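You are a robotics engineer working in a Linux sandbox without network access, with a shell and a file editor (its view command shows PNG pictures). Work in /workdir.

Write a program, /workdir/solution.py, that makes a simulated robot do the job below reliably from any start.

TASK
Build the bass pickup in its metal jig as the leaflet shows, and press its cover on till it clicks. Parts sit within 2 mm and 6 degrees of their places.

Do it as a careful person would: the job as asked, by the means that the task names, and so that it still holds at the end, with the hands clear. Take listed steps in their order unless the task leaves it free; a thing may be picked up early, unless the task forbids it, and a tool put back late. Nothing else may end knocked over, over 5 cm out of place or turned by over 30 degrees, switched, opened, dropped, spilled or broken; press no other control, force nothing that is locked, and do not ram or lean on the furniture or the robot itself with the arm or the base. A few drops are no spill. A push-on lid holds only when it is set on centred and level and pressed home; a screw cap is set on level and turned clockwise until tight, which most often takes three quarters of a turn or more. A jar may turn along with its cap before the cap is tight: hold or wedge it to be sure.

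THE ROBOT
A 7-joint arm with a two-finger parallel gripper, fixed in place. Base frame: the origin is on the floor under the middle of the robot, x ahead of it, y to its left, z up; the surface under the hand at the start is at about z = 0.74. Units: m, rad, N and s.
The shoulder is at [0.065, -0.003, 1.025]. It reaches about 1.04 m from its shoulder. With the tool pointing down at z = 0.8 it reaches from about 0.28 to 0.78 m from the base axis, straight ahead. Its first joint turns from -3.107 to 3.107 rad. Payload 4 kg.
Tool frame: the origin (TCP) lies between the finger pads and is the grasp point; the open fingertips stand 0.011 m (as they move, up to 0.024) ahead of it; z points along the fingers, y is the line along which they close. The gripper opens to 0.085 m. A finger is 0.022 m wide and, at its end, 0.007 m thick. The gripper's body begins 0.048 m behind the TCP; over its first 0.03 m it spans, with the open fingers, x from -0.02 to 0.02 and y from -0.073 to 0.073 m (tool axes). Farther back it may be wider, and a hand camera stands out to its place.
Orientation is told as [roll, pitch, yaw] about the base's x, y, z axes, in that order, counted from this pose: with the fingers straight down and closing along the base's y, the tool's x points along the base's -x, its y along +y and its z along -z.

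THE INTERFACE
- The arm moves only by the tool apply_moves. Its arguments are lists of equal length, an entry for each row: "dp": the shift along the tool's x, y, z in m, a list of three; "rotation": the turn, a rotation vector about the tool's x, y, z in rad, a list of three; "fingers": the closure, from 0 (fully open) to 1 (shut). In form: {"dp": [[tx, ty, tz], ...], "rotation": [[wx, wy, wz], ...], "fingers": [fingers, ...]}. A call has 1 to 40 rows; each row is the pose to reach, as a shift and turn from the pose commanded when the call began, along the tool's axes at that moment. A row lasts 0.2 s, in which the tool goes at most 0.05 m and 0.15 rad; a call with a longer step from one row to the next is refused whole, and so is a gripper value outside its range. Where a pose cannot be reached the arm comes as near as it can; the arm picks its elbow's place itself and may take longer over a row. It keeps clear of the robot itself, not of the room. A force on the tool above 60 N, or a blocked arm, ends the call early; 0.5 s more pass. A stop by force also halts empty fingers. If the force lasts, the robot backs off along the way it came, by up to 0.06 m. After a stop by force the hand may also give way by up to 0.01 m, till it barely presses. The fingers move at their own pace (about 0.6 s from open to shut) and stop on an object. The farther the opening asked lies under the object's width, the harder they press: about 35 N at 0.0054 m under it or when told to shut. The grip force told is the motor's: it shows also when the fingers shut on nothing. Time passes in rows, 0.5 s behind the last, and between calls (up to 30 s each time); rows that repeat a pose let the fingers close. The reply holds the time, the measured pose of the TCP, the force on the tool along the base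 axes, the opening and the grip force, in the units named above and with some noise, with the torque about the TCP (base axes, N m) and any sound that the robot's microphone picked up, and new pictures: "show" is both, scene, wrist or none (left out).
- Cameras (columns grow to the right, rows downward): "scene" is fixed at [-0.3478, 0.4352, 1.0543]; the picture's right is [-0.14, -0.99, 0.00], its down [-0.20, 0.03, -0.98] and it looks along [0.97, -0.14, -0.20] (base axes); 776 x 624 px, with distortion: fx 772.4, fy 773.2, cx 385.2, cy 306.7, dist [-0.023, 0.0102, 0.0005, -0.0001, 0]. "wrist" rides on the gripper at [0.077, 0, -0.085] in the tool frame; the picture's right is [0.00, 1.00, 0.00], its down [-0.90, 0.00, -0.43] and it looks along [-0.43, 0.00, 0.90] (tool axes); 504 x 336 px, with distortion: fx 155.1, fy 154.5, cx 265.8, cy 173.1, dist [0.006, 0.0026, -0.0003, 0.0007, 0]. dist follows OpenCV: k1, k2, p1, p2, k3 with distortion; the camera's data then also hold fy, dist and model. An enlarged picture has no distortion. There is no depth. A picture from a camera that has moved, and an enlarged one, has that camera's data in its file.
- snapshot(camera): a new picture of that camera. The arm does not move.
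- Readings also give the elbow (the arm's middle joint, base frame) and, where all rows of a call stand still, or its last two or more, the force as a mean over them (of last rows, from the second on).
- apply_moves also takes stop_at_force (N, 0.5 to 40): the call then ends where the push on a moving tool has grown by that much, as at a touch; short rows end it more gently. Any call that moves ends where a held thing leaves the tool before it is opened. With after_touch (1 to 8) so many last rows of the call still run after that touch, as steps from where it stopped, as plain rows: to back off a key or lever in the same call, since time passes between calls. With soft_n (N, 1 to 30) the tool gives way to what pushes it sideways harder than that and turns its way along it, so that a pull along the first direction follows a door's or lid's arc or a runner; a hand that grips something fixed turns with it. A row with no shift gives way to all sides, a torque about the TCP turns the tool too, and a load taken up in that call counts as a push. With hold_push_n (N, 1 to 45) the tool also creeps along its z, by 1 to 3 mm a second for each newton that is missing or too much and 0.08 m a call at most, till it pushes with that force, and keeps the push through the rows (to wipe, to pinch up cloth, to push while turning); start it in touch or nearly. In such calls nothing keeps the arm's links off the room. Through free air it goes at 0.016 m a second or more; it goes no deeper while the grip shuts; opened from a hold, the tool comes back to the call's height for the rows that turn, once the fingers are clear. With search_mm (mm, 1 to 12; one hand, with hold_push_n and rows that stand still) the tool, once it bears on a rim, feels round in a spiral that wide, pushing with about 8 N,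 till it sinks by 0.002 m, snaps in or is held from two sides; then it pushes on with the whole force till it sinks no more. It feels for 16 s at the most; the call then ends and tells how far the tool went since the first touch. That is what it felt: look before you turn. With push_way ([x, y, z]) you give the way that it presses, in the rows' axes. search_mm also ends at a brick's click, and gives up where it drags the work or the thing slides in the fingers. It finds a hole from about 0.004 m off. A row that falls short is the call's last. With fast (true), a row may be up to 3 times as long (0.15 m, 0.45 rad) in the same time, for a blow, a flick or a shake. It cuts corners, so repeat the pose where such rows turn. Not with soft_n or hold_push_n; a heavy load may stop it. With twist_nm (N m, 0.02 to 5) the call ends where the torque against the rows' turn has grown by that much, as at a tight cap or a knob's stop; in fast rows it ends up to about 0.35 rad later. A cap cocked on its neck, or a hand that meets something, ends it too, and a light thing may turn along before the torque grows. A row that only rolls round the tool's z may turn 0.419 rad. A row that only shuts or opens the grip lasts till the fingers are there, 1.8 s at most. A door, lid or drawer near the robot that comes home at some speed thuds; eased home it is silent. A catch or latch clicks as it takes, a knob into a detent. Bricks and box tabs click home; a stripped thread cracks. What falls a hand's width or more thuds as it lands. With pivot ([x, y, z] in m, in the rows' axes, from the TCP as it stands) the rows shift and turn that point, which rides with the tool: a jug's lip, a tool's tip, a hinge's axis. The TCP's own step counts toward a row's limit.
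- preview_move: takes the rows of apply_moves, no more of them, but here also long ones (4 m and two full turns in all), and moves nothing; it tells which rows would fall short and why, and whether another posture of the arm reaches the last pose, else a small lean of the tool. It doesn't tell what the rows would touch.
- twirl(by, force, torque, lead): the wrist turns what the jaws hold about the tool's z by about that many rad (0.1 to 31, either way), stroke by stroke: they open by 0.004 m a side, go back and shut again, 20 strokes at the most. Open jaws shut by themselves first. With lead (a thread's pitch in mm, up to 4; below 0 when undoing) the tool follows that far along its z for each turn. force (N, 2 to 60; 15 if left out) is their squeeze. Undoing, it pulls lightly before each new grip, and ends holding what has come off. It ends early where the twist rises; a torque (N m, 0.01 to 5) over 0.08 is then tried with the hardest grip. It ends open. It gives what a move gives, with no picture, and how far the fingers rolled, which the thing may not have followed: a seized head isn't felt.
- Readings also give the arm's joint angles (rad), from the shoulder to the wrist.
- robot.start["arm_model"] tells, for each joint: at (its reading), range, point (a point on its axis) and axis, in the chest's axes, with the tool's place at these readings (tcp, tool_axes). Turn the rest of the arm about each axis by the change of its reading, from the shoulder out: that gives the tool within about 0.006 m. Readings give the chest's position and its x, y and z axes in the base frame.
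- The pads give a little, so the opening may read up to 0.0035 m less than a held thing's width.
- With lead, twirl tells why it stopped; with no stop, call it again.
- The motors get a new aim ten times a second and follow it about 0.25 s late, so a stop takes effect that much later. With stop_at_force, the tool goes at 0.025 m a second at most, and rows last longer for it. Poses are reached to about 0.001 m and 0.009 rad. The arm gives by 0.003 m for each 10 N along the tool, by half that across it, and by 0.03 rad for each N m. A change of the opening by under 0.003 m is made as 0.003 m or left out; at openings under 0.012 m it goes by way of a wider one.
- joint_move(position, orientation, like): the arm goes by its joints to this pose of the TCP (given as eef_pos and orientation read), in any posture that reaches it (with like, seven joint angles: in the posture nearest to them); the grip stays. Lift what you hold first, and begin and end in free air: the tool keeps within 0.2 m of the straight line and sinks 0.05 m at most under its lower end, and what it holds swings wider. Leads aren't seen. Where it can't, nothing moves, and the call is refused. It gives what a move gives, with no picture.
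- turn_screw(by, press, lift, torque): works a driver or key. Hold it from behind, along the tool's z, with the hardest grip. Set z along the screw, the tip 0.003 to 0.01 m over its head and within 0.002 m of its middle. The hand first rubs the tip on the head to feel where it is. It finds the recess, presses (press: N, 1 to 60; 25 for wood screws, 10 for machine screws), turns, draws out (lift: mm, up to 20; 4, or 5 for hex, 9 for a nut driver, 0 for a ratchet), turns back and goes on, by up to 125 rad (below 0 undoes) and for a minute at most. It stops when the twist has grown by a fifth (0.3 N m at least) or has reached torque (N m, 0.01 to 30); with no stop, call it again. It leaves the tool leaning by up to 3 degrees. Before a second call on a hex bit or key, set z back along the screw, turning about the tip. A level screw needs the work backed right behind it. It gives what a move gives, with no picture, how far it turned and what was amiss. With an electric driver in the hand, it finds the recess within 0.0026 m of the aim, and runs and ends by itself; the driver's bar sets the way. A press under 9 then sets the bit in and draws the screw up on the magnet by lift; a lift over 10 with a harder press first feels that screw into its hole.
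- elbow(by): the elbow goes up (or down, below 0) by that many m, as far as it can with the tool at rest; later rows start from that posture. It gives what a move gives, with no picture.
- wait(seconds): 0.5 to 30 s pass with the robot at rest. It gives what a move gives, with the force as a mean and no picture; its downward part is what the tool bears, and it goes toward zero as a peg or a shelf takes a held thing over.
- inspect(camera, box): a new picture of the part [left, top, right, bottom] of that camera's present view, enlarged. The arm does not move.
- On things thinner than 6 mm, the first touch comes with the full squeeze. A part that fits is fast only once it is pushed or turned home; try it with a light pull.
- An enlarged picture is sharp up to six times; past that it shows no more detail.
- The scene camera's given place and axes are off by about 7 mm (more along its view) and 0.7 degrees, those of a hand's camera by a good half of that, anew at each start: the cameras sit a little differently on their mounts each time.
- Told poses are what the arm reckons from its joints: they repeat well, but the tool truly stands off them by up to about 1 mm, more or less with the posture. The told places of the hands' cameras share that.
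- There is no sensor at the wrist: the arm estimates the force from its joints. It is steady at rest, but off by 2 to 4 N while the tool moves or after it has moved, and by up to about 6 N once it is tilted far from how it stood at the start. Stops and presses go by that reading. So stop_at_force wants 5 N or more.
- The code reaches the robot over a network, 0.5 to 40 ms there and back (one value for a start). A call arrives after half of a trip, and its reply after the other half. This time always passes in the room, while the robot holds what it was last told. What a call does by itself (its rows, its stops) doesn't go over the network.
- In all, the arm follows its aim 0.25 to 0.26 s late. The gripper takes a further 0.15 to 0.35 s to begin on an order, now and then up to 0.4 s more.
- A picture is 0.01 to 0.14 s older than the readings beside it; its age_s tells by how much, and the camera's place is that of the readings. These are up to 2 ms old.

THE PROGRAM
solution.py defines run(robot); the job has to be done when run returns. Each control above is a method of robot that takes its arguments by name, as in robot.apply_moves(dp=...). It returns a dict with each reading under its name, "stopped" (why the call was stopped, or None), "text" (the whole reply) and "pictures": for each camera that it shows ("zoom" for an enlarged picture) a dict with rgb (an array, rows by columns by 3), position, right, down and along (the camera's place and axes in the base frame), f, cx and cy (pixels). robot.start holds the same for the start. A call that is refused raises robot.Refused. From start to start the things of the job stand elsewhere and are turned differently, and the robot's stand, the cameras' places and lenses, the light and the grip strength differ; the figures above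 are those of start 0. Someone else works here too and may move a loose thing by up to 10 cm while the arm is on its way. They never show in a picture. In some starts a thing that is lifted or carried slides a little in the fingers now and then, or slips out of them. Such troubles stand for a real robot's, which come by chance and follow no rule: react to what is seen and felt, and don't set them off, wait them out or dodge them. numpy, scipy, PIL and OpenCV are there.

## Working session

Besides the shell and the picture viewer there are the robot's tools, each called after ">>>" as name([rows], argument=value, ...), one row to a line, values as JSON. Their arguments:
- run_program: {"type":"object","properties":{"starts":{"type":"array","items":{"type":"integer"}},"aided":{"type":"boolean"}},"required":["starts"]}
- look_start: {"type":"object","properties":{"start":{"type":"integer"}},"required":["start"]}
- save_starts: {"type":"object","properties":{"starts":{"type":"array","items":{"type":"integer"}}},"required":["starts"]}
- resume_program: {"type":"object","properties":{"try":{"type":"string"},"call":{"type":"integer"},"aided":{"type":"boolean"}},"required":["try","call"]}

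Start 0 reads:
time: 0.0
eef_pos: [0.2613, 0.3781, 0.9844]
orientation: [0.0, 0.0, 0.002]
wrist_force: [0.0, 0.0, 0.0]
torque: [0.0, 0.0, 0.0]
width: 0.0851
gripper_force: 0.0
joint angles: [1.075, 0.342, -0.003, 1.646, 0.0, 1.154, 2.065]
elbow: [0.132, 0.121, 1.4211]
chest position: [0.0002, -0.0002, 1.0248]
chest axes: [[1.0, 0.0004, 0.0], [-0.0004, 1.0, 0.0], [0.0, 0.0, 1.0]]
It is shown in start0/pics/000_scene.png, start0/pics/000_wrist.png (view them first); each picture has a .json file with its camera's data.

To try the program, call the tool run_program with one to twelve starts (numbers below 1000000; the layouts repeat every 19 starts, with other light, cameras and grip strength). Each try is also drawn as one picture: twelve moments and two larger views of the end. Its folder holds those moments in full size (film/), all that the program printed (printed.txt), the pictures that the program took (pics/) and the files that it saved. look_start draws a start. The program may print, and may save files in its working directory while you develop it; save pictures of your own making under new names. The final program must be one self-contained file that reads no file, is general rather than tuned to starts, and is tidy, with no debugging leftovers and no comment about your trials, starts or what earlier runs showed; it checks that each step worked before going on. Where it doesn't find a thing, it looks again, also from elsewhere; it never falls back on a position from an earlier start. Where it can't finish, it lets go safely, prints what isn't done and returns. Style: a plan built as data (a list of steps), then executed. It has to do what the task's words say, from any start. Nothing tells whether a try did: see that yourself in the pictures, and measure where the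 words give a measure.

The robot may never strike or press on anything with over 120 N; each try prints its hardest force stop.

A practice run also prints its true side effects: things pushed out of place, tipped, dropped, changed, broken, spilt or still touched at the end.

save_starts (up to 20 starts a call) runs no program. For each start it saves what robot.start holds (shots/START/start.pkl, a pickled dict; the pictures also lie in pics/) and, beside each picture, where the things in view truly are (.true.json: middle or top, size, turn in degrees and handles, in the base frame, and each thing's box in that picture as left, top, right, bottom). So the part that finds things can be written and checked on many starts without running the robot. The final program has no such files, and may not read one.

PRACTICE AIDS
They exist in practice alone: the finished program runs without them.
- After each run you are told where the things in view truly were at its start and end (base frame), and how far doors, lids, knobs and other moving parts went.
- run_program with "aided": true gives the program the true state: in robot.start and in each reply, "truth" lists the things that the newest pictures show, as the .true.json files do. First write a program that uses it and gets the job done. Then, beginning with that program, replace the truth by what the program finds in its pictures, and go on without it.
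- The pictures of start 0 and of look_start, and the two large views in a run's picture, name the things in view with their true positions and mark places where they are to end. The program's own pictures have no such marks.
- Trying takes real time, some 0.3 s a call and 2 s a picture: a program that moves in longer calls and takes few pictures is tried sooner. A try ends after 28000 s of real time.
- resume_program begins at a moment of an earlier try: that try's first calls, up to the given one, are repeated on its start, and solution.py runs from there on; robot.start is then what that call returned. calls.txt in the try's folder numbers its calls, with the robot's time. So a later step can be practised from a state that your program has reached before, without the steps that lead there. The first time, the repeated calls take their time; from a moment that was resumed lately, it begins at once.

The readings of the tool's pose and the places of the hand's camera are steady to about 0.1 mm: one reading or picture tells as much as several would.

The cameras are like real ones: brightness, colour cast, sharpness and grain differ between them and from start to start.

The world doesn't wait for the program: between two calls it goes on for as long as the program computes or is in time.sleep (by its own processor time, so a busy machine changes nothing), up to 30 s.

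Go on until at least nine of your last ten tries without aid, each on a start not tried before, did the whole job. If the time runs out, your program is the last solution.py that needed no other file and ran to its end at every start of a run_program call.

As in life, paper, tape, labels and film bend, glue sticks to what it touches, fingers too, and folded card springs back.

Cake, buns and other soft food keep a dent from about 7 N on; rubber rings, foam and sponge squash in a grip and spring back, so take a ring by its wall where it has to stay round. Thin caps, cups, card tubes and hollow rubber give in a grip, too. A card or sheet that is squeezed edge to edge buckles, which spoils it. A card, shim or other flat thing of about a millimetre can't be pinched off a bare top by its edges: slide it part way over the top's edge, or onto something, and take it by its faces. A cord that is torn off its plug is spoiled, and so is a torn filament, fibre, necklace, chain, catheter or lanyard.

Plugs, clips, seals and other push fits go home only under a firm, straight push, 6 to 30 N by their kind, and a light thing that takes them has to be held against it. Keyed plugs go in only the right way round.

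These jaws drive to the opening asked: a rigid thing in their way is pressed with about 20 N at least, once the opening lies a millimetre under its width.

```bash
cd /workdir; ls -laR . | head -50; cat start0/pics/*.json; nproc; free -g; python3 -V
```

```text
.:
total 16
drwxr-xr-x  4 agent agent 4096 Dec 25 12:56 .
drwxr-xr-x 22 root  root  4096 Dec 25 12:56 ..
drwxr-xr-x  2 agent agent 4096 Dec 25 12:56 pics
drwxr-xr-x  3 agent agent 4096 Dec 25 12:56 start0

./pics:
total 8
drwxr-xr-x 2 agent agent 4096 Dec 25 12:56 .
drwxr-xr-x 4 agent agent 4096 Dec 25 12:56 ..

./start0:
total 12
drwxr-xr-x 3 agent agent 4096 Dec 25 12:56 .
drwxr-xr-x 4 agent agent 4096 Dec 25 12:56 ..
drwxr-xr-x 2 agent agent 4096 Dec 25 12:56 pics

./start0/pics:
total 836
drwxr-xr-x 2 agent agent   4096 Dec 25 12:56 .
drwxr-xr-x 3 agent agent   4096 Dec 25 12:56 ..
-rw-r--r-- 1 agent agent    274 Jan  1  1970 000_scene.json
-rw-r--r-- 1 agent agent 593251 Jan  1  1970 000_scene.png
-rw-r--r-- 1 agent agent    273 Jan  1  1970 000_wrist.json
-rw-r--r-- 1 agent agent 244949 Jan  1  1970 000_wrist.png
{"position": [-0.3478, 0.4352, 1.0543], "right": [-0.1426, -0.9898, 0.0], "down": [-0.1968, 0.0283, -0.98], "along": [0.97, -0.1397, -0.1988], "f": 772.4, "cx": 385.2, "cy": 306.7, "fy": 773.2, "dist": [-0.023, 0.0102, 0.0005, -0.0001, 0], "model": "radial", "age_s": 0.124}{"position": [0.1841, 0.3786, 1.0689], "right": [-0.0026, 1.0, -0.0002], "down": [0.9036, 0.0024, 0.4284], "along": [0.4284, 0.0009, -0.9036], "f": 155.1, "cx": 265.8, "cy": 173.1, "fy": 154.5, "dist": [0.006, 0.0026, -0.0003, 0.0007, 0], "model": "radial", "age_s": 0.022}2
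               total        used        free      shared  buff/cache   available
Mem:               3           0           3           0           0           3
Swap:              0           0           0
Python 3.13.15
```

View /workdir/start0/pics/000_scene.png

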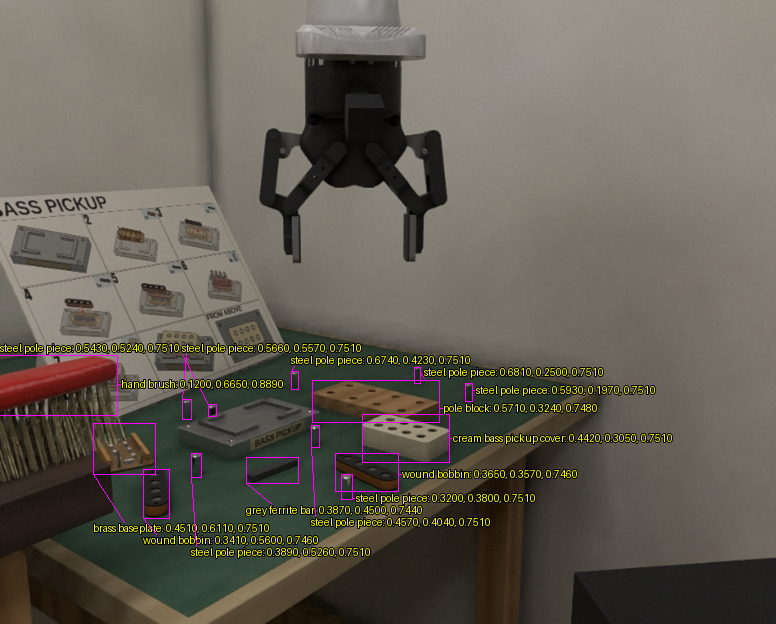

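View /workdir/start0/pics/000_wrist.png

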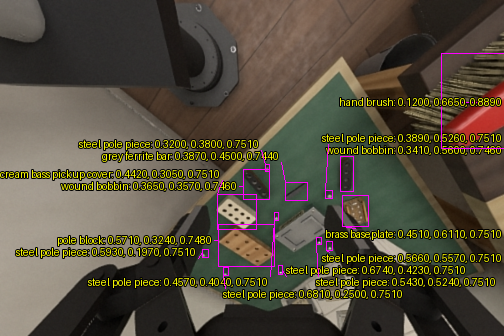

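>>> save_starts(starts=[0,1,2,3,4,5,6,7,8,9,10,11,12,13,14,15,16,17,18])

```text
shots/0: start.pkl, pics/000_scene.true.json, pics/000_wrist.true.json
shots/1: start.pkl, pics/000_scene.true.json, pics/000_wrist.true.json
shots/2: start.pkl, pics/000_scene.true.json, pics/000_wrist.true.json
shots/3: start.pkl, pics/000_scene.true.json, pics/000_wrist.true.json
shots/4: start.pkl, pics/000_scene.true.json, pics/000_wrist.true.json
shots/5: start.pkl, pics/000_scene.true.json, pics/000_wrist.true.json
shots/6: start.pkl, pics/000_scene.true.json, pics/000_wrist.true.json
shots/7: start.pkl, pics/000_scene.true.json, pics/000_wrist.true.json
shots/8: start.pkl, pics/000_scene.true.json, pics/000_wrist.true.json
shots/9: start.pkl, pics/000_scene.true.json, pics/000_wrist.true.json
shots/10: start.pkl, pics/000_scene.true.json, pics/000_wrist.true.json
shots/11: start.pkl, pics/000_scene.true.json, pics/000_wrist.true.json
shots/12: start.pkl, pics/000_scene.true.json, pics/000_wrist.true.json
shots/13: start.pkl, pics/000_scene.true.json, pics/000_wrist.true.json
shots/14: start.pkl, pics/000_scene.true.json, pics/000_wrist.true.json
shots/15: start.pkl, pics/000_scene.true.json, pics/000_wrist.true.json
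shots/16: start.pkl, pics/000_scene.true.json, pics/000_wrist.true.json
shots/17: start.pkl, pics/000_scene.true.json, pics/000_wrist.true.json
shots/18: start.pkl, pics/000_scene.true.json, pics/000_wrist.true.json
```

```bash
cd /workdir; ls -R shots/0; cat shots/0/pics/000_scene.true.json; echo; python3 -c "
import pickle,numpy as np
d=pickle.load(open('shots/0/start.pkl','rb'))
for k,v in d.items():
    if k=='pictures':
        for c,p in v.items(): print(c,{a:(b if a!='rgb' else b.shape) for a,b in p.items()})
    else: print(k,':',v)
"; pip list 2>/dev/null
```

```text
shots/0:
pics
start.pkl

shots/0/pics:
000_scene.json
000_scene.png
000_scene.true.json
000_wrist.json
000_wrist.png
000_wrist.true.json
{"time_s": 0.0, "things": [{"name": "brass baseplate", "centre": [0.451, 0.611, 0.751], "size": [0.09, 0.049, 0.022], "yaw": -157.0, "tilt": 0, "foot_top_z": [0.74, 0.762], "box": [93, 423, 155, 474]}, {"name": "grey ferrite bar", "centre": [0.387, 0.45, 0.744], "size": [0.06, 0.011, 0.008], "yaw": 131.0, "tilt": 0, "foot_top_z": [0.74, 0.748], "box": [246, 457, 298, 483]}, {"name": "wound bobbin", "centre": [0.365, 0.357, 0.746], "size": [0.084, 0.021, 0.012], "yaw": 36.0, "tilt": 0, "foot_top_z": [0.74, 0.752], "box": [335, 453, 398, 491]}, {"name": "wound bobbin", "centre": [0.341, 0.56, 0.746], "size": [0.084, 0.021, 0.012], "yaw": -169.0, "tilt": 0, "foot_top_z": [0.74, 0.752], "box": [143, 469, 169, 518]}, {"name": "steel pole piece", "centre": [0.32, 0.38, 0.751], "size": [0.01, 0.01, 0.022], "yaw": -56.0, "tilt": 0, "foot_top_z": [0.74, 0.762], "box": [341, 474, 352, 499]}, {"name": "steel pole piece", "centre": [0.674, 0.423, 0.751], "size": [0.01, 0.01, 0.022], "yaw": 147.0, "tilt": 0, "foot_top_z": [0.74, 0.762], "box": [291, 371, 298, 389]}, {"name":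 "steel pole piece", "centre": [0.566, 0.557, 0.751], "size": [0.01, 0.01, 0.022], "yaw": -130.0, "tilt": 0, "foot_top_z": [0.74, 0.762], "box": [182, 399, 191, 419]}, {"name": "steel pole piece", "centre": [0.543, 0.524, 0.751], "size": [0.01, 0.01, 0.022], "yaw": 120.0, "tilt": 0, "foot_top_z": [0.74, 0.762], "box": [208, 404, 216, 416]}, {"name": "steel pole piece", "centre": [0.457, 0.404, 0.751], "size": [0.01, 0.01, 0.022], "yaw": 81.0, "tilt": 0, "foot_top_z": [0.74, 0.762], "box": [311, 425, 319, 447]}, {"name": "steel pole piece", "centre": [0.593, 0.197, 0.751], "size": [0.01, 0.01, 0.022], "yaw": 175.0, "tilt": 0, "foot_top_z": [0.74, 0.762], "box": [465, 383, 472, 401]}, {"name": "steel pole piece", "centre": [0.681, 0.25, 0.751], "size": [0.01, 0.01, 0.022], "yaw": -70.0, "tilt": 0, "foot_top_z": [0.74, 0.762], "box": [414, 367, 420, 383]}, {"name": "steel pole piece", "centre": [0.389, 0.526, 0.751], "size": [0.01, 0.01, 0.022], "yaw": -66.0, "tilt": 0, "foot_top_z": [0.74, 0.762], "box": [191, 453, 201, 477]}, {"name": "cream bass pickup cover", "centre": [0.442, 0.305, 0.751], "size": [0.09, 0.049, 0.022], "yaw": -134.0, "tilt": 0, "foot_top_z": [0.74, 0.762], "box": [362, 414, 449, 462]}, {"name": "hand brush", "centre": [0.12, 0.665, 0.889], "size": [0.284, 0.036, 0.078], "yaw": -43.0, "tilt": 0, "foot_top_z": [0.85, 0.928], "handles": [[0.058, 0.722, 0.913]], "box": [-9, 355, 117, 415]}, {"name": "pole block", "centre": [0.571, 0.324, 0.748], "size": [0.072, 0.15, 0.016], "yaw": -45.0, "tilt": 0, "foot_top_z": [0.74, 0.756], "box": [312, 380, 439, 422]}]}
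stopped : None
text : time: 0.0
eef_pos: [0.2613, 0.3781, 0.9844]
orientation: [0.0, 0.0, 0.002]
wrist_force: [0.0, 0.0, 0.0]
torque: [0.0, 0.0, 0.0]
width: 0.0851
gripper_force: 0.0
joint angles: [1.075, 0.342, -0.003, 1.646, 0.0, 1.154, 2.065]
elbow: [0.132, 0.121, 1.4211]
chest position: [0.0002, -0.0002, 1.0248]
chest axes: [[1.0, 0.0004, 0.0], [-0.0004, 1.0, 0.0], [0.0, 0.0, 1.0]]
time : 0.0
eef_pos : [0.2613, 0.3781, 0.9844]
orientation : [0.0, 0.0, 0.002]
wrist_force : [0.0, 0.0, 0.0]
torque : [0.0, 0.0, 0.0]
width : 0.0851
gripper_force : 0.0
joint angles : [1.075, 0.342, -0.003, 1.646, 0.0, 1.154, 2.065]
elbow : [0.132, 0.121, 1.4211]
chest position : [0.0002, -0.0002, 1.0248]
chest axes : [[1.0, 0.0004, 0.0], [-0.0004, 1.0, 0.0], [0.0, 0.0, 1.0]]
scene {'position': array([-0.3478,  0.4352,  1.0543]), 'right': array([-0.1426, -0.9898,  0.    ]), 'down': array([-0.1968,  0.0283, -0.98  ]), 'along': array([ 0.97  , -0.1397, -0.1988]), 'f': 772.4, 'cx': 385.2, 'cy': 306.7, 'fy': 773.2, 'dist': array([-0.023 ,  0.0102,  0.0005, -0.0001,  0.    ]), 'model': 'radial', 'age_s': 0.124, 'rgb': (624, 776, 3)}
wrist {'position': array([0.1841, 0.3786, 1.0689]), 'right': array([-2.6e-03,  1.0e+00, -2.0e-04]), 'down': array([0.9036, 0.0024, 0.4284]), 'along': array([ 4.284e-01,  9.000e-04, -9.036e-01]), 'f': 155.1, 'cx': 265.8, 'cy': 173.1, 'fy': 154.5, 'dist': array([ 0.006 ,  0.0026, -0.0003,  0.0007,  0.    ]), 'model': 'radial', 'age_s': 0.022, 'rgb': (336, 504, 3)}
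arm_model : {'at': [1.0746, 0.34156, -0.00367, 1.64585, 0.0007, 1.15436, 2.0642], 'range': [[-3.05433, 3.05433], [-2.19911, 2.19911], [-3.05433, 3.05433], [0.03491, 2.53073], [-3.05433, 3.05433], [-2.04204, 2.04204], [-3.05433, 3.05433]], 'point': [[0.06, 0.0, -0.1284], [0.0647, -0.0026, 0.0], [0.1039, 0.0564, 0.1982], [0.1318, 0.1214, 0.3965], [0.2163, 0.2924, 0.3121], [0.2619, 0.3778, 0.2692], [0.2616, 0.3779, 0.1018]], 'axis': [[0.0, 0.0, 1.0], [-0.8794, 0.476, 0.0], [-0.1595, -0.2946, -0.9422], [-0.8811, 0.473, 0.0012], [-0.432, -0.8059, 0.4048], [-0.8812, 0.4727, 0.0006], [0.0007, 0.0, 1.0]], 'slides': [False, False, False, False, False, False, False], 'tcp': [0.2615, 0.3779, -0.0403], 'tool_axes': [[-1.0, -0.001, 0.0007], [-0.001, 1.0, 0.0], [-0.0007, 0.0, -1.0]]}
```

View /workdir/shots/0/pics/000_scene.png

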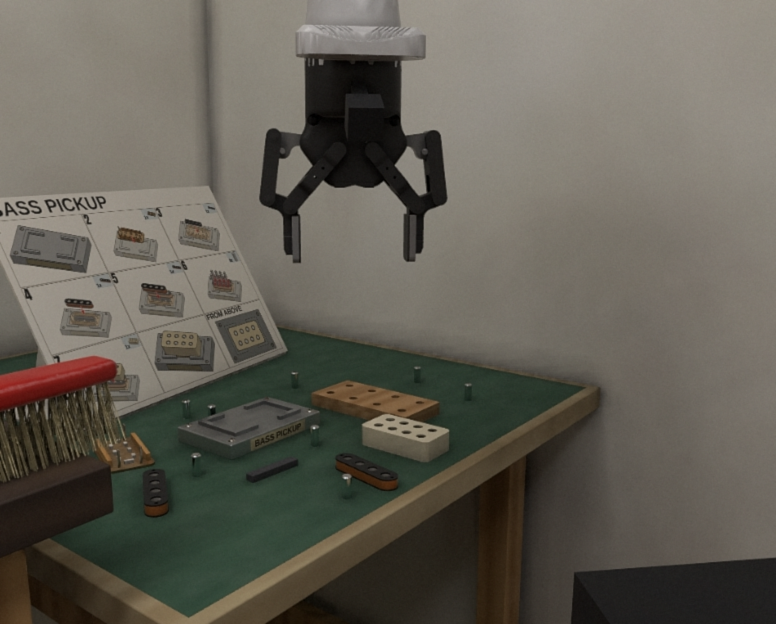

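```bash
cd /workdir; mkdir -p v; python3 -c "
import pickle,numpy as np,cv2,json
ims=[];ws=[]
for s in range(19):
    d=pickle.load(open(f'shots/{s}/start.pkl','rb'))
    im=cv2.resize(d['pictures']['scene']['rgb'][...,::-1],(620,500),interpolation=cv2.INTER_AREA).copy()
    cv2.putText(im,str(s),(10,30),0,1,(0,255,255),2); ims.append(im)
    w=d['pictures']['wrist']['rgb'][...,::-1].copy(); cv2.putText(w,str(s),(10,30),0,1,(0,255,255),2); ws.append(w)
    print(s,d['eef_pos'],d['orientation'],d['joint angles'],d['chest position'],d['pictures']['scene']['position'],d['pictures']['scene']['rgb'].shape,d['pictures']['wrist']['f'],d['pictures']['wrist']['rgb'].shape)
ims+= [ims[0]*0]*5; ws+=[ws[0]*0]
for k in range(4):
    cv2.imwrite(f'v/sc{k}.png',np.vstack([np.hstack(ims[6*k+3*r:6*k+3*r+3]) for r in range(2)]))
cv2.imwrite('v/wr.png',np.vstack([np.hstack(ws[4*r:4*r+4]) for r in range(5)]))
for s in range(19):
    print('--',s)
    seen={}
    for c in ('scene','wrist'):
        for t in json.load(open(f'shots/{s}/pics/000_{c}.true.json'))['things']:
            seen[(t['name'],tuple(t['centre']))]=t
    for t in seen.values():
        if 'pole piece' in t['name']: print('P',t['centre'],end=' ')
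    print()
    for t in seen.values():
        if 'pole piece' not in t['name']: print('  ',t['name'],t['centre'],t['size'],t['yaw'],t['tilt'])
"
```

```text
0 [0.2613, 0.3781, 0.9844] [0.0, 0.0, 0.002] [1.075, 0.342, -0.003, 1.646, 0.0, 1.154, 2.065] [0.0002, -0.0002, 1.0248] [-0.3478  0.4352  1.0543] (624, 776, 3) 155.1 (336, 504, 3)
1 [0.5047, 0.2033, 0.9872] [0.002, 0.0, 0.0] [0.021, 0.565, -0.679, 1.412, 0.356, 1.288, 2.419] [0.0001, 0.0001, 1.0251] [-0.1999  0.6139  1.1422] (624, 776, 3) 155.1 (336, 504, 3)
2 [0.4583, 0.2926, 1.0202] [0.002, -0.002, 0.0] [0.482, 0.478, -0.243, 1.332, 0.113, 1.344, 2.417] [-0.0001, 0.0, 1.0249] [-0.3733  0.4089  1.164 ] (624, 776, 3) 155.1 (336, 504, 3)
3 [0.4395, 0.1348, 1.0472] [0.0, 0.0, 0.0] [-0.4, 0.421, -1.084, 1.56, 0.375, 1.389, 2.426] [-0.0001, 0.0001, 1.0246] [-0.3006  0.5869  1.2143] (624, 776, 3) 155.1 (336, 504, 3)
4 [0.2748, 0.3689, 1.0126] [0.002, 0.0, 0.0] [1.038, 0.312, -0.002, 1.592, 0.0, 1.236, 2.101] [0.0, 0.0002, 1.0249] [-0.4393  0.3011  1.1683] (624, 776, 3) 155.1 (336, 504, 3)
5 [0.0745, 0.4534, 1.0004] [0.0, 0.0, 0.002] [1.499, 0.386, -0.052, 1.525, 0.021, 1.23, 1.588] [0.0001, 0.0, 1.0249] [-0.4016  0.4881  1.1636] (624, 776, 3) 155.1 (336, 504, 3)
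6 [0.3379, 0.3113, 1.0184] [-0.002, 0.002, 0.002] [0.805, 0.29, -0.045, 1.606, 0.014, 1.248, 2.29] [-0.0001, -0.0001, 1.0248] [-0.4276  0.4338  1.2195] (624, 776, 3) 155.1 (336, 504, 3)
7 [0.3135, 0.3361, 1.0888] [0.0, 0.0, 0.0] [0.897, 0.262, -0.033, 1.414, 0.009, 1.466, 2.211] [0.0001, 0.0001, 1.0247] [-0.365   0.3788  1.1056] (624, 776, 3) 155.1 (336, 504, 3)
8 [-0.012, 0.4501, 0.9853] [0.002, 0.0, 0.0] [1.663, 0.403, -0.093, 1.552, 0.038, 1.187, 1.381] [-0.0, 0.0001, 1.0249] [-0.4675  0.4735  1.0468] (624, 776, 3) 155.1 (336, 504, 3)
9 [0.2736, 0.4303, 1.0113] [0.0, 0.0, 0.002] [1.103, 0.436, -0.005, 1.41, 0.002, 1.295, 2.035] [0.0, 0.0001, 1.0247] [-0.4391  0.3676  1.0772] (624, 776, 3) 155.1 (336, 504, 3)
10 [0.3146, 0.3352, 1.0423] [0.0, 0.0, 0.002] [0.892, 0.281, -0.033, 1.539, 0.009, 1.321, 2.215] [-0.0001, -0.0001, 1.0248] [-0.257   0.85    1.2247] (624, 776, 3) 155.1 (336, 504, 3)
11 [0.2199, 0.4039, 0.9898] [0.002, 0.0, 0.001] [1.173, 0.351, -0.024, 1.616, 0.009, 1.175, 1.944] [-0.0, 0.0, 1.0249] [-0.4857  0.7048  1.1712] (624, 776, 3) 155.1 (336, 504, 3)
12 [0.4577, 0.1646, 1.0469] [0.0, 0.0, 0.0] [-0.239, 0.454, -0.969, 1.477, 0.375, 1.407, 2.398] [0.0002, 0.0, 1.0249] [-0.251   0.7742  1.1212] (624, 776, 3) 155.1 (336, 504, 3)
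13 [0.438, 0.1453, 1.0635] [0.002, 0.0, 0.0] [-0.278, 0.351, -0.902, 1.515, 0.276, 1.408, 2.503] [-0.0002, 0.0, 1.0247] [-0.444   0.4436  1.157 ] (624, 776, 3) 155.1 (336, 504, 3)
14 [0.3158, 0.3346, 1.0297] [0.0, 0.0, 0.0] [0.89, 0.29, -0.033, 1.569, 0.01, 1.283, 2.217] [0.0001, -0.0, 1.0248] [-0.4019  0.6078  1.1661] (624, 776, 3) 155.1 (336, 504, 3)
15 [0.181, 0.4228, 1.0407] [0.0, -0.002, 0.0] [1.293, 0.325, 0.003, 1.482, 0.0, 1.335, 1.852] [-0.0, -0.0001, 1.0248] [-0.6656  0.6188  1.2635] (624, 776, 3) 155.1 (336, 504, 3)
16 [0.2699, 0.3719, 1.0566] [-0.002, 0.002, 0.0] [1.023, 0.29, -0.042, 1.48, 0.012, 1.374, 2.077] [-0.0, -0.0001, 1.0249] [-0.4201  0.4158  1.0787] (624, 776, 3) 155.1 (336, 504, 3)
17 [0.2475, 0.3877, 1.0792] [0.002, 0.0, 0.0] [1.051, 0.29, -0.091, 1.41, 0.026, 1.443, 2.0] [0.0001, -0.0001, 1.0249] [-0.2985  0.5224  1.0681] (624, 776, 3) 155.1 (336, 504, 3)
18 [0.3456, 0.2603, 1.0306] [0.0, 0.0, 0.0] [0.658, 0.211, -0.096, 1.672, 0.021, 1.258, 2.382] [-0.0001, 0.0, 1.0246] [-0.1802  0.8722  1.1583] (624, 776, 3) 155.1 (336, 504, 3)
-- 0
P [0.32, 0.38, 0.751] P [0.674, 0.423, 0.751] P [0.566, 0.557, 0.751] P [0.543, 0.524, 0.751] P [0.457, 0.404, 0.751] P [0.593, 0.197, 0.751] P [0.681, 0.25, 0.751] P [0.389, 0.526, 0.751] 
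   brass baseplate [0.451, 0.611, 0.751] [0.09, 0.049, 0.022] -157.0 0
   grey ferrite bar [0.387, 0.45, 0.744] [0.06, 0.011, 0.008] 131.0 0
   wound bobbin [0.365, 0.357, 0.746] [0.084, 0.021, 0.012] 36.0 0
   wound bobbin [0.341, 0.56, 0.746] [0.084, 0.021, 0.012] -169.0 0
   cream bass pickup cover [0.442, 0.305, 0.751] [0.09, 0.049, 0.022] -134.0 0
   hand brush [0.12, 0.665, 0.889] [0.284, 0.036, 0.078] -43.0 0
   pole block [0.571, 0.324, 0.748] [0.072, 0.15, 0.016] -45.0 0
-- 1
P [0.351, 0.433, 0.751] P [0.486, 0.496, 0.751] P [0.464, 0.366, 0.751] P [0.418, 0.359, 0.751] P [0.464, 0.204, 0.751] P [0.668, 0.148, 0.751] P [0.404, 0.398, 0.751] P [0.581, 0.109, 0.751] 
   brass baseplate [0.522, 0.547, 0.751] [0.09, 0.049, 0.022] 111.0 0
   grey ferrite bar [0.45, 0.448, 0.744] [0.06, 0.011, 0.008] 152.0 0
   wound bobbin [0.382, 0.511, 0.746] [0.084, 0.021, 0.012] -37.0 0
   wound bobbin [0.517, 0.293, 0.746] [0.084, 0.021, 0.012] 117.0 0
   cream bass pickup cover [0.76, 0.324, 0.751] [0.09, 0.049, 0.022] -44.0 0
   pole block [0.642, 0.253, 0.748] [0.072, 0.15, 0.016] -45.0 0
-- 2
P [0.346, 0.549, 0.751] P [0.342, 0.498, 0.751] P [0.671, 0.458, 0.751] P [0.57, 0.477, 0.751] P [0.226, 0.431, 0.751] P [0.356, 0.41, 0.751] P [0.365, 0.579, 0.751] P [0.379, 0.619, 0.751] 
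   brass baseplate [0.546, 0.573, 0.751] [0.09, 0.049, 0.022] -41.0 0
   grey ferrite bar [0.268, 0.653, 0.744] [0.06, 0.011, 0.008] -88.0 0
   wound bobbin [0.387, 0.327, 0.746] [0.084, 0.021, 0.012] -46.0 0
   wound bobbin [0.301, 0.59, 0.746] [0.084, 0.021, 0.012] 45.0 0
   cream bass pickup cover [0.633, 0.262, 0.751] [0.09, 0.049, 0.022] -143.0 0
   pole block [0.536, 0.359, 0.748] [0.072, 0.15, 0.016] -45.0 0
-- 3
P [0.639, 0.357, 0.751] P [0.255, 0.387, 0.751] P [0.319, 0.553, 0.751] P [0.468, 0.33, 0.751] P [0.457, 0.262, 0.751] P [0.425, 0.3, 0.751] P [0.473, 0.296, 0.751] P [0.415, 0.344, 0.751] 
   brass baseplate [0.458, 0.582, 0.751] [0.09, 0.049, 0.022] -32.0 0
   grey ferrite bar [0.591, 0.433, 0.744] [0.06, 0.011, 0.008] -63.0 0
   wound bobbin [0.38, 0.41, 0.746] [0.084, 0.021, 0.012] 137.0 0
   wound bobbin [0.315, 0.369, 0.746] [0.084, 0.021, 0.012] -175.0 0
   cream bass pickup cover [0.703, 0.316, 0.751] [0.09, 0.049, 0.022] -18.0 0
   pole block [0.571, 0.253, 0.748] [0.072, 0.15, 0.016] -45.0 0
-- 4
P [0.58, 0.181, 0.751] P [0.407, 0.284, 0.751] P [0.437, 0.156, 0.751] P [0.392, 0.519, 0.751] P [0.627, 0.382, 0.751] P [0.256, 0.312, 0.751] P [0.399, 0.152, 0.751] P [0.28, 0.259, 0.751] 
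   brass baseplate [0.319, 0.562, 0.751] [0.09, 0.049, 0.022] -42.0 0
   grey ferrite bar [0.257, 0.369, 0.744] [0.06, 0.011, 0.008] -28.0 0
   wound bobbin [0.366, 0.269, 0.746] [0.084, 0.021, 0.012] 127.0 0
   wound bobbin [0.217, 0.424, 0.746] [0.084, 0.021, 0.012] 32.0 0
   cream bass pickup cover [0.53, 0.457, 0.751] [0.09, 0.049, 0.022] 155.0 0
   hand brush [0.05, 0.594, 0.889] [0.284, 0.036, 0.078] -43.0 0
   pole block [0.501, 0.253, 0.748] [0.072, 0.15, 0.016] -45.0 0
-- 5
P [0.528, 0.266, 0.751] P [0.324, 0.486, 0.751] P [0.22, 0.541, 0.751] P [0.452, 0.219, 0.751] P [0.641, 0.367, 0.751] P [0.647, 0.412, 0.751] P [0.413, 0.651, 0.751] P [0.325, 0.367, 0.751] 
   brass baseplate [0.382, 0.423, 0.751] [0.09, 0.049, 0.022] -62.0 0
   grey ferrite bar [0.25, 0.643, 0.744] [0.06, 0.011, 0.008] -110.0 0
   wound bobbin [0.517, 0.649, 0.746] [0.084, 0.021, 0.012] -54.0 0
   wound bobbin [0.243, 0.492, 0.746] [0.084, 0.021, 0.012] 39.0 0
   cream bass pickup cover [0.591, 0.506, 0.751] [0.09, 0.049, 0.022] 76.0 0
   hand brush [0.049, 0.735, 0.889] [0.284, 0.036, 0.078] -43.0 0
-- 6
P [0.261, 0.21, 0.751] P [0.47, 0.036, 0.751] P [0.315, 0.36, 0.751] P [0.447, 0.221, 0.751] P [0.622, 0.21, 0.751] P [0.155, 0.369, 0.751] P [0.305, 0.217, 0.751] P [0.342, 0.385, 0.751] 
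   brass baseplate [0.222, 0.434, 0.751] [0.09, 0.049, 0.022] -132.0 0
   grey ferrite bar [0.306, 0.419, 0.744] [0.06, 0.011, 0.008] 44.0 0
   wound bobbin [0.357, 0.291, 0.746] [0.084, 0.021, 0.012] -12.0 0
   wound bobbin [0.248, 0.27, 0.746] [0.084, 0.021, 0.012] -146.0 0
   cream bass pickup cover [0.385, 0.122, 0.751] [0.09, 0.049, 0.022] -58.0 0
   pole block [0.501, 0.183, 0.748] [0.072, 0.15, 0.016] -45.0 0
   hand brush [0.05, 0.523, 0.889] [0.284, 0.036, 0.078] -43.0 0
   bass pickup leaflet [0.558, 0.518, 0.873] [0.42, 0.193, 0.265] -57.0 0
-- 7
P [0.343, 0.133, 0.751] P [0.595, 0.232, 0.751] P [0.474, 0.408, 0.751] P [0.434, 0.033, 0.751] P [0.558, 0.269, 0.751] P [0.609, 0.103, 0.751] P [0.396, 0.061, 0.751] 
   brass baseplate [0.539, 0.363, 0.751] [0.09, 0.049, 0.022] -49.0 0
   grey ferrite bar [0.215, 0.4, 0.744] [0.06, 0.011, 0.008] -106.0 0
   wound bobbin [0.346, 0.258, 0.746] [0.084, 0.021, 0.012] 115.0 0
   wound bobbin [0.256, 0.315, 0.746] [0.084, 0.021, 0.012] 118.0 0
   cream bass pickup cover [0.639, 0.28, 0.751] [0.09, 0.049, 0.022] -40.0 0
   hand brush [0.085, 0.488, 0.889] [0.284, 0.036, 0.078] -43.0 0
   pole block [0.536, 0.147, 0.748] [0.072, 0.15, 0.016] -45.0 0
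-- 8
P [0.122, 0.454, 0.751] P [0.489, 0.322, 0.751] P [0.415, 0.303, 0.751] P [0.604, 0.388, 0.751] P [0.306, 0.427, 0.751] P [0.326, 0.471, 0.751] P [0.658, 0.205, 0.751] 
   brass baseplate [0.294, 0.336, 0.751] [0.09, 0.049, 0.022] 50.0 0
   grey ferrite bar [0.557, 0.418, 0.744] [0.06, 0.011, 0.008] 169.0 0
   wound bobbin [0.249, 0.52, 0.746] [0.084, 0.021, 0.012] 25.0 0
   cream bass pickup cover [0.355, 0.228, 0.751] [0.09, 0.049, 0.022] 140.0 0
   hand brush [0.05, 0.594, 0.889] [0.284, 0.036, 0.078] -43.0 0
   maple blank [0.038, 0.844, 0.862] [0.3, 0.07, 0.024] -45.0 0
-- 9
P [0.397, 0.417, 0.751] P [0.312, 0.62, 0.751] P [0.527, 0.259, 0.751] P [0.502, 0.52, 0.751] P [0.613, 0.451, 0.751] P [0.479, 0.46, 0.751] P [0.419, 0.605, 0.751] P [0.441, 0.557, 0.751] 
   brass baseplate [0.268, 0.448, 0.751] [0.09, 0.049, 0.022] -62.0 0
   grey ferrite bar [0.155, 0.467, 0.744] [0.06, 0.011, 0.008] -78.0 0
   wound bobbin [0.467, 0.568, 0.746] [0.084, 0.021, 0.012] 23.0 0
   wound bobbin [0.349, 0.292, 0.746] [0.084, 0.021, 0.012] 144.0 0
   cream bass pickup cover [0.623, 0.32, 0.751] [0.09, 0.049, 0.022] -23.0 0
   pole block [0.465, 0.359, 0.748] [0.072, 0.15, 0.016] -45.0 0
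   hand brush [0.014, 0.7, 0.889] [0.284, 0.036, 0.078] -43.0 0
   bass pickup leaflet [0.598, 0.689, 0.873] [0.42, 0.193, 0.265] -40.0 0
-- 10
P [0.414, 0.413, 0.751] P [0.586, 0.467, 0.751] P [0.519, 0.567, 0.751] P [0.29, 0.363, 0.751] P [0.522, 0.335, 0.751] P [0.252, 0.68, 0.751] P [0.241, 0.449, 0.751] P [0.4, 0.353, 0.751] 
   brass baseplate [0.462, 0.631, 0.751] [0.09, 0.049, 0.022] 144.0 0
   grey ferrite bar [0.36, 0.722, 0.744] [0.06, 0.011, 0.008] 178.0 0
   wound bobbin [0.315, 0.636, 0.746] [0.084, 0.021, 0.012] 74.0 0
   wound bobbin [0.195, 0.594, 0.746] [0.084, 0.021, 0.012] -131.0 0
   cream bass pickup cover [0.34, 0.455, 0.751] [0.09, 0.049, 0.022] -94.0 0
   pole block [0.5, 0.395, 0.748] [0.072, 0.15, 0.016] -45.0 0
-- 11
P [0.326, 0.608, 0.751] P [0.16, 0.342, 0.751] P [0.285, 0.167, 0.751] P [0.471, 0.251, 0.751] P [0.292, 0.313, 0.751] P [0.437, 0.433, 0.751] P [0.246, 0.304, 0.751] P [0.396, 0.391, 0.751] 
   brass baseplate [0.246, 0.644, 0.751] [0.09, 0.049, 0.022] 153.0 0
   grey ferrite bar [0.268, 0.37, 0.744] [0.06, 0.011, 0.008] 148.0 0
   wound bobbin [0.378, 0.508, 0.746] [0.084, 0.021, 0.012] 144.0 0
   wound bobbin [0.146, 0.456, 0.746] [0.084, 0.021, 0.012] -81.0 0
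   cream bass pickup cover [0.48, 0.398, 0.751] [0.09, 0.049, 0.022] 50.0 0
   pole block [0.394, 0.289, 0.748] [0.072, 0.15, 0.016] -45.0 0
   hand brush [-0.057, 0.629, 0.889] [0.284, 0.036, 0.078] -43.0 0
   bass pickup leaflet [0.527, 0.628, 0.873] [0.42, 0.193, 0.265] -56.0 0
-- 12
P [0.425, 0.546, 0.751] P [0.689, 0.371, 0.751] P [0.589, 0.386, 0.751] P [0.515, 0.523, 0.751] P [0.413, 0.355, 0.751] P [0.439, 0.301, 0.751] P [0.611, 0.487, 0.751] P [0.445, 0.181, 0.751] 
   brass baseplate [0.367, 0.631, 0.751] [0.09, 0.049, 0.022] 22.0 0
   grey ferrite bar [0.365, 0.332, 0.744] [0.06, 0.011, 0.008] 121.0 0
   wound bobbin [0.333, 0.457, 0.746] [0.084, 0.021, 0.012] 150.0 0
   wound bobbin [0.261, 0.389, 0.746] [0.084, 0.021, 0.012] -67.0 0
   cream bass pickup cover [0.604, 0.199, 0.751] [0.09, 0.049, 0.022] 87.0 0
   pole block [0.536, 0.289, 0.748] [0.072, 0.15, 0.016] -45.0 0
-- 13
P [0.582, 0.488, 0.751] P [0.532, 0.443, 0.751] P [0.143, 0.567, 0.751] P [0.412, 0.247, 0.751] P [0.535, 0.539, 0.751] P [0.385, 0.662, 0.751] P [0.335, 0.62, 0.751] P [0.295, 0.596, 0.751] 
   grey ferrite bar [0.238, 0.448, 0.744] [0.06, 0.011, 0.008] -59.0 0
   wound bobbin [0.202, 0.561, 0.746] [0.084, 0.021, 0.012] 49.0 0
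   wound bobbin [0.483, 0.581, 0.746] [0.084, 0.021, 0.012] -178.0 0
   cream bass pickup cover [0.314, 0.385, 0.751] [0.09, 0.049, 0.022] 26.0 0
   pole block [0.465, 0.359, 0.748] [0.072, 0.15, 0.016] -45.0 0
-- 14
P [0.341, 0.202, 0.751] P [0.225, 0.384, 0.751] P [0.616, 0.28, 0.751] P [0.626, 0.326, 0.751] P [0.202, 0.477, 0.751] P [0.357, 0.349, 0.751] P [0.528, 0.455, 0.751] P [0.324, 0.413, 0.751] 
   brass baseplate [0.266, 0.313, 0.751] [0.09, 0.049, 0.022] 73.0 0
   grey ferrite bar [0.456, 0.53, 0.744] [0.06, 0.011, 0.008] -142.0 0
   wound bobbin [0.258, 0.638, 0.746] [0.084, 0.021, 0.012] 36.0 0
   wound bobbin [0.202, 0.558, 0.746] [0.084, 0.021, 0.012] 92.0 0
   cream bass pickup cover [0.522, 0.214, 0.751] [0.09, 0.049, 0.022] 145.0 0
   pole block [0.43, 0.324, 0.748] [0.072, 0.15, 0.016] -45.0 0
   bass pickup leaflet [0.614, 0.597, 0.873] [0.42, 0.193, 0.265] -47.0 0
-- 15
P [0.446, 0.239, 0.751] P [0.255, 0.378, 0.751] P [0.537, 0.33, 0.751] P [0.476, 0.074, 0.751] P [0.358, 0.368, 0.751] P [0.429, 0.212, 0.751] P [0.309, 0.37, 0.751] P [0.444, 0.285, 0.751] 
   brass baseplate [0.367, 0.475, 0.751] [0.09, 0.049, 0.022] -156.0 0
   grey ferrite bar [0.393, 0.168, 0.744] [0.06, 0.011, 0.008] -6.0 0
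   wound bobbin [0.346, 0.608, 0.746] [0.084, 0.021, 0.012] -82.0 0
   wound bobbin [0.364, 0.294, 0.746] [0.084, 0.021, 0.012] 138.0 0
   cream bass pickup cover [0.657, 0.147, 0.751] [0.09, 0.049, 0.022] 38.0 0
   hand brush [0.085, 0.558, 0.889] [0.284, 0.036, 0.078] -43.0 0
   maple blank [0.073, 0.809, 0.862] [0.3, 0.07, 0.024] -45.0 0Traceback (most recent call last):
  File "<string>", line 24, in <module>
    if 'pole piece' not in t['name']: print('  ',t['name'],t['centre'],t['size'],t['yaw'],t['tilt'])
                                                                       ~^^^^^^^^
KeyError: 'size'
```

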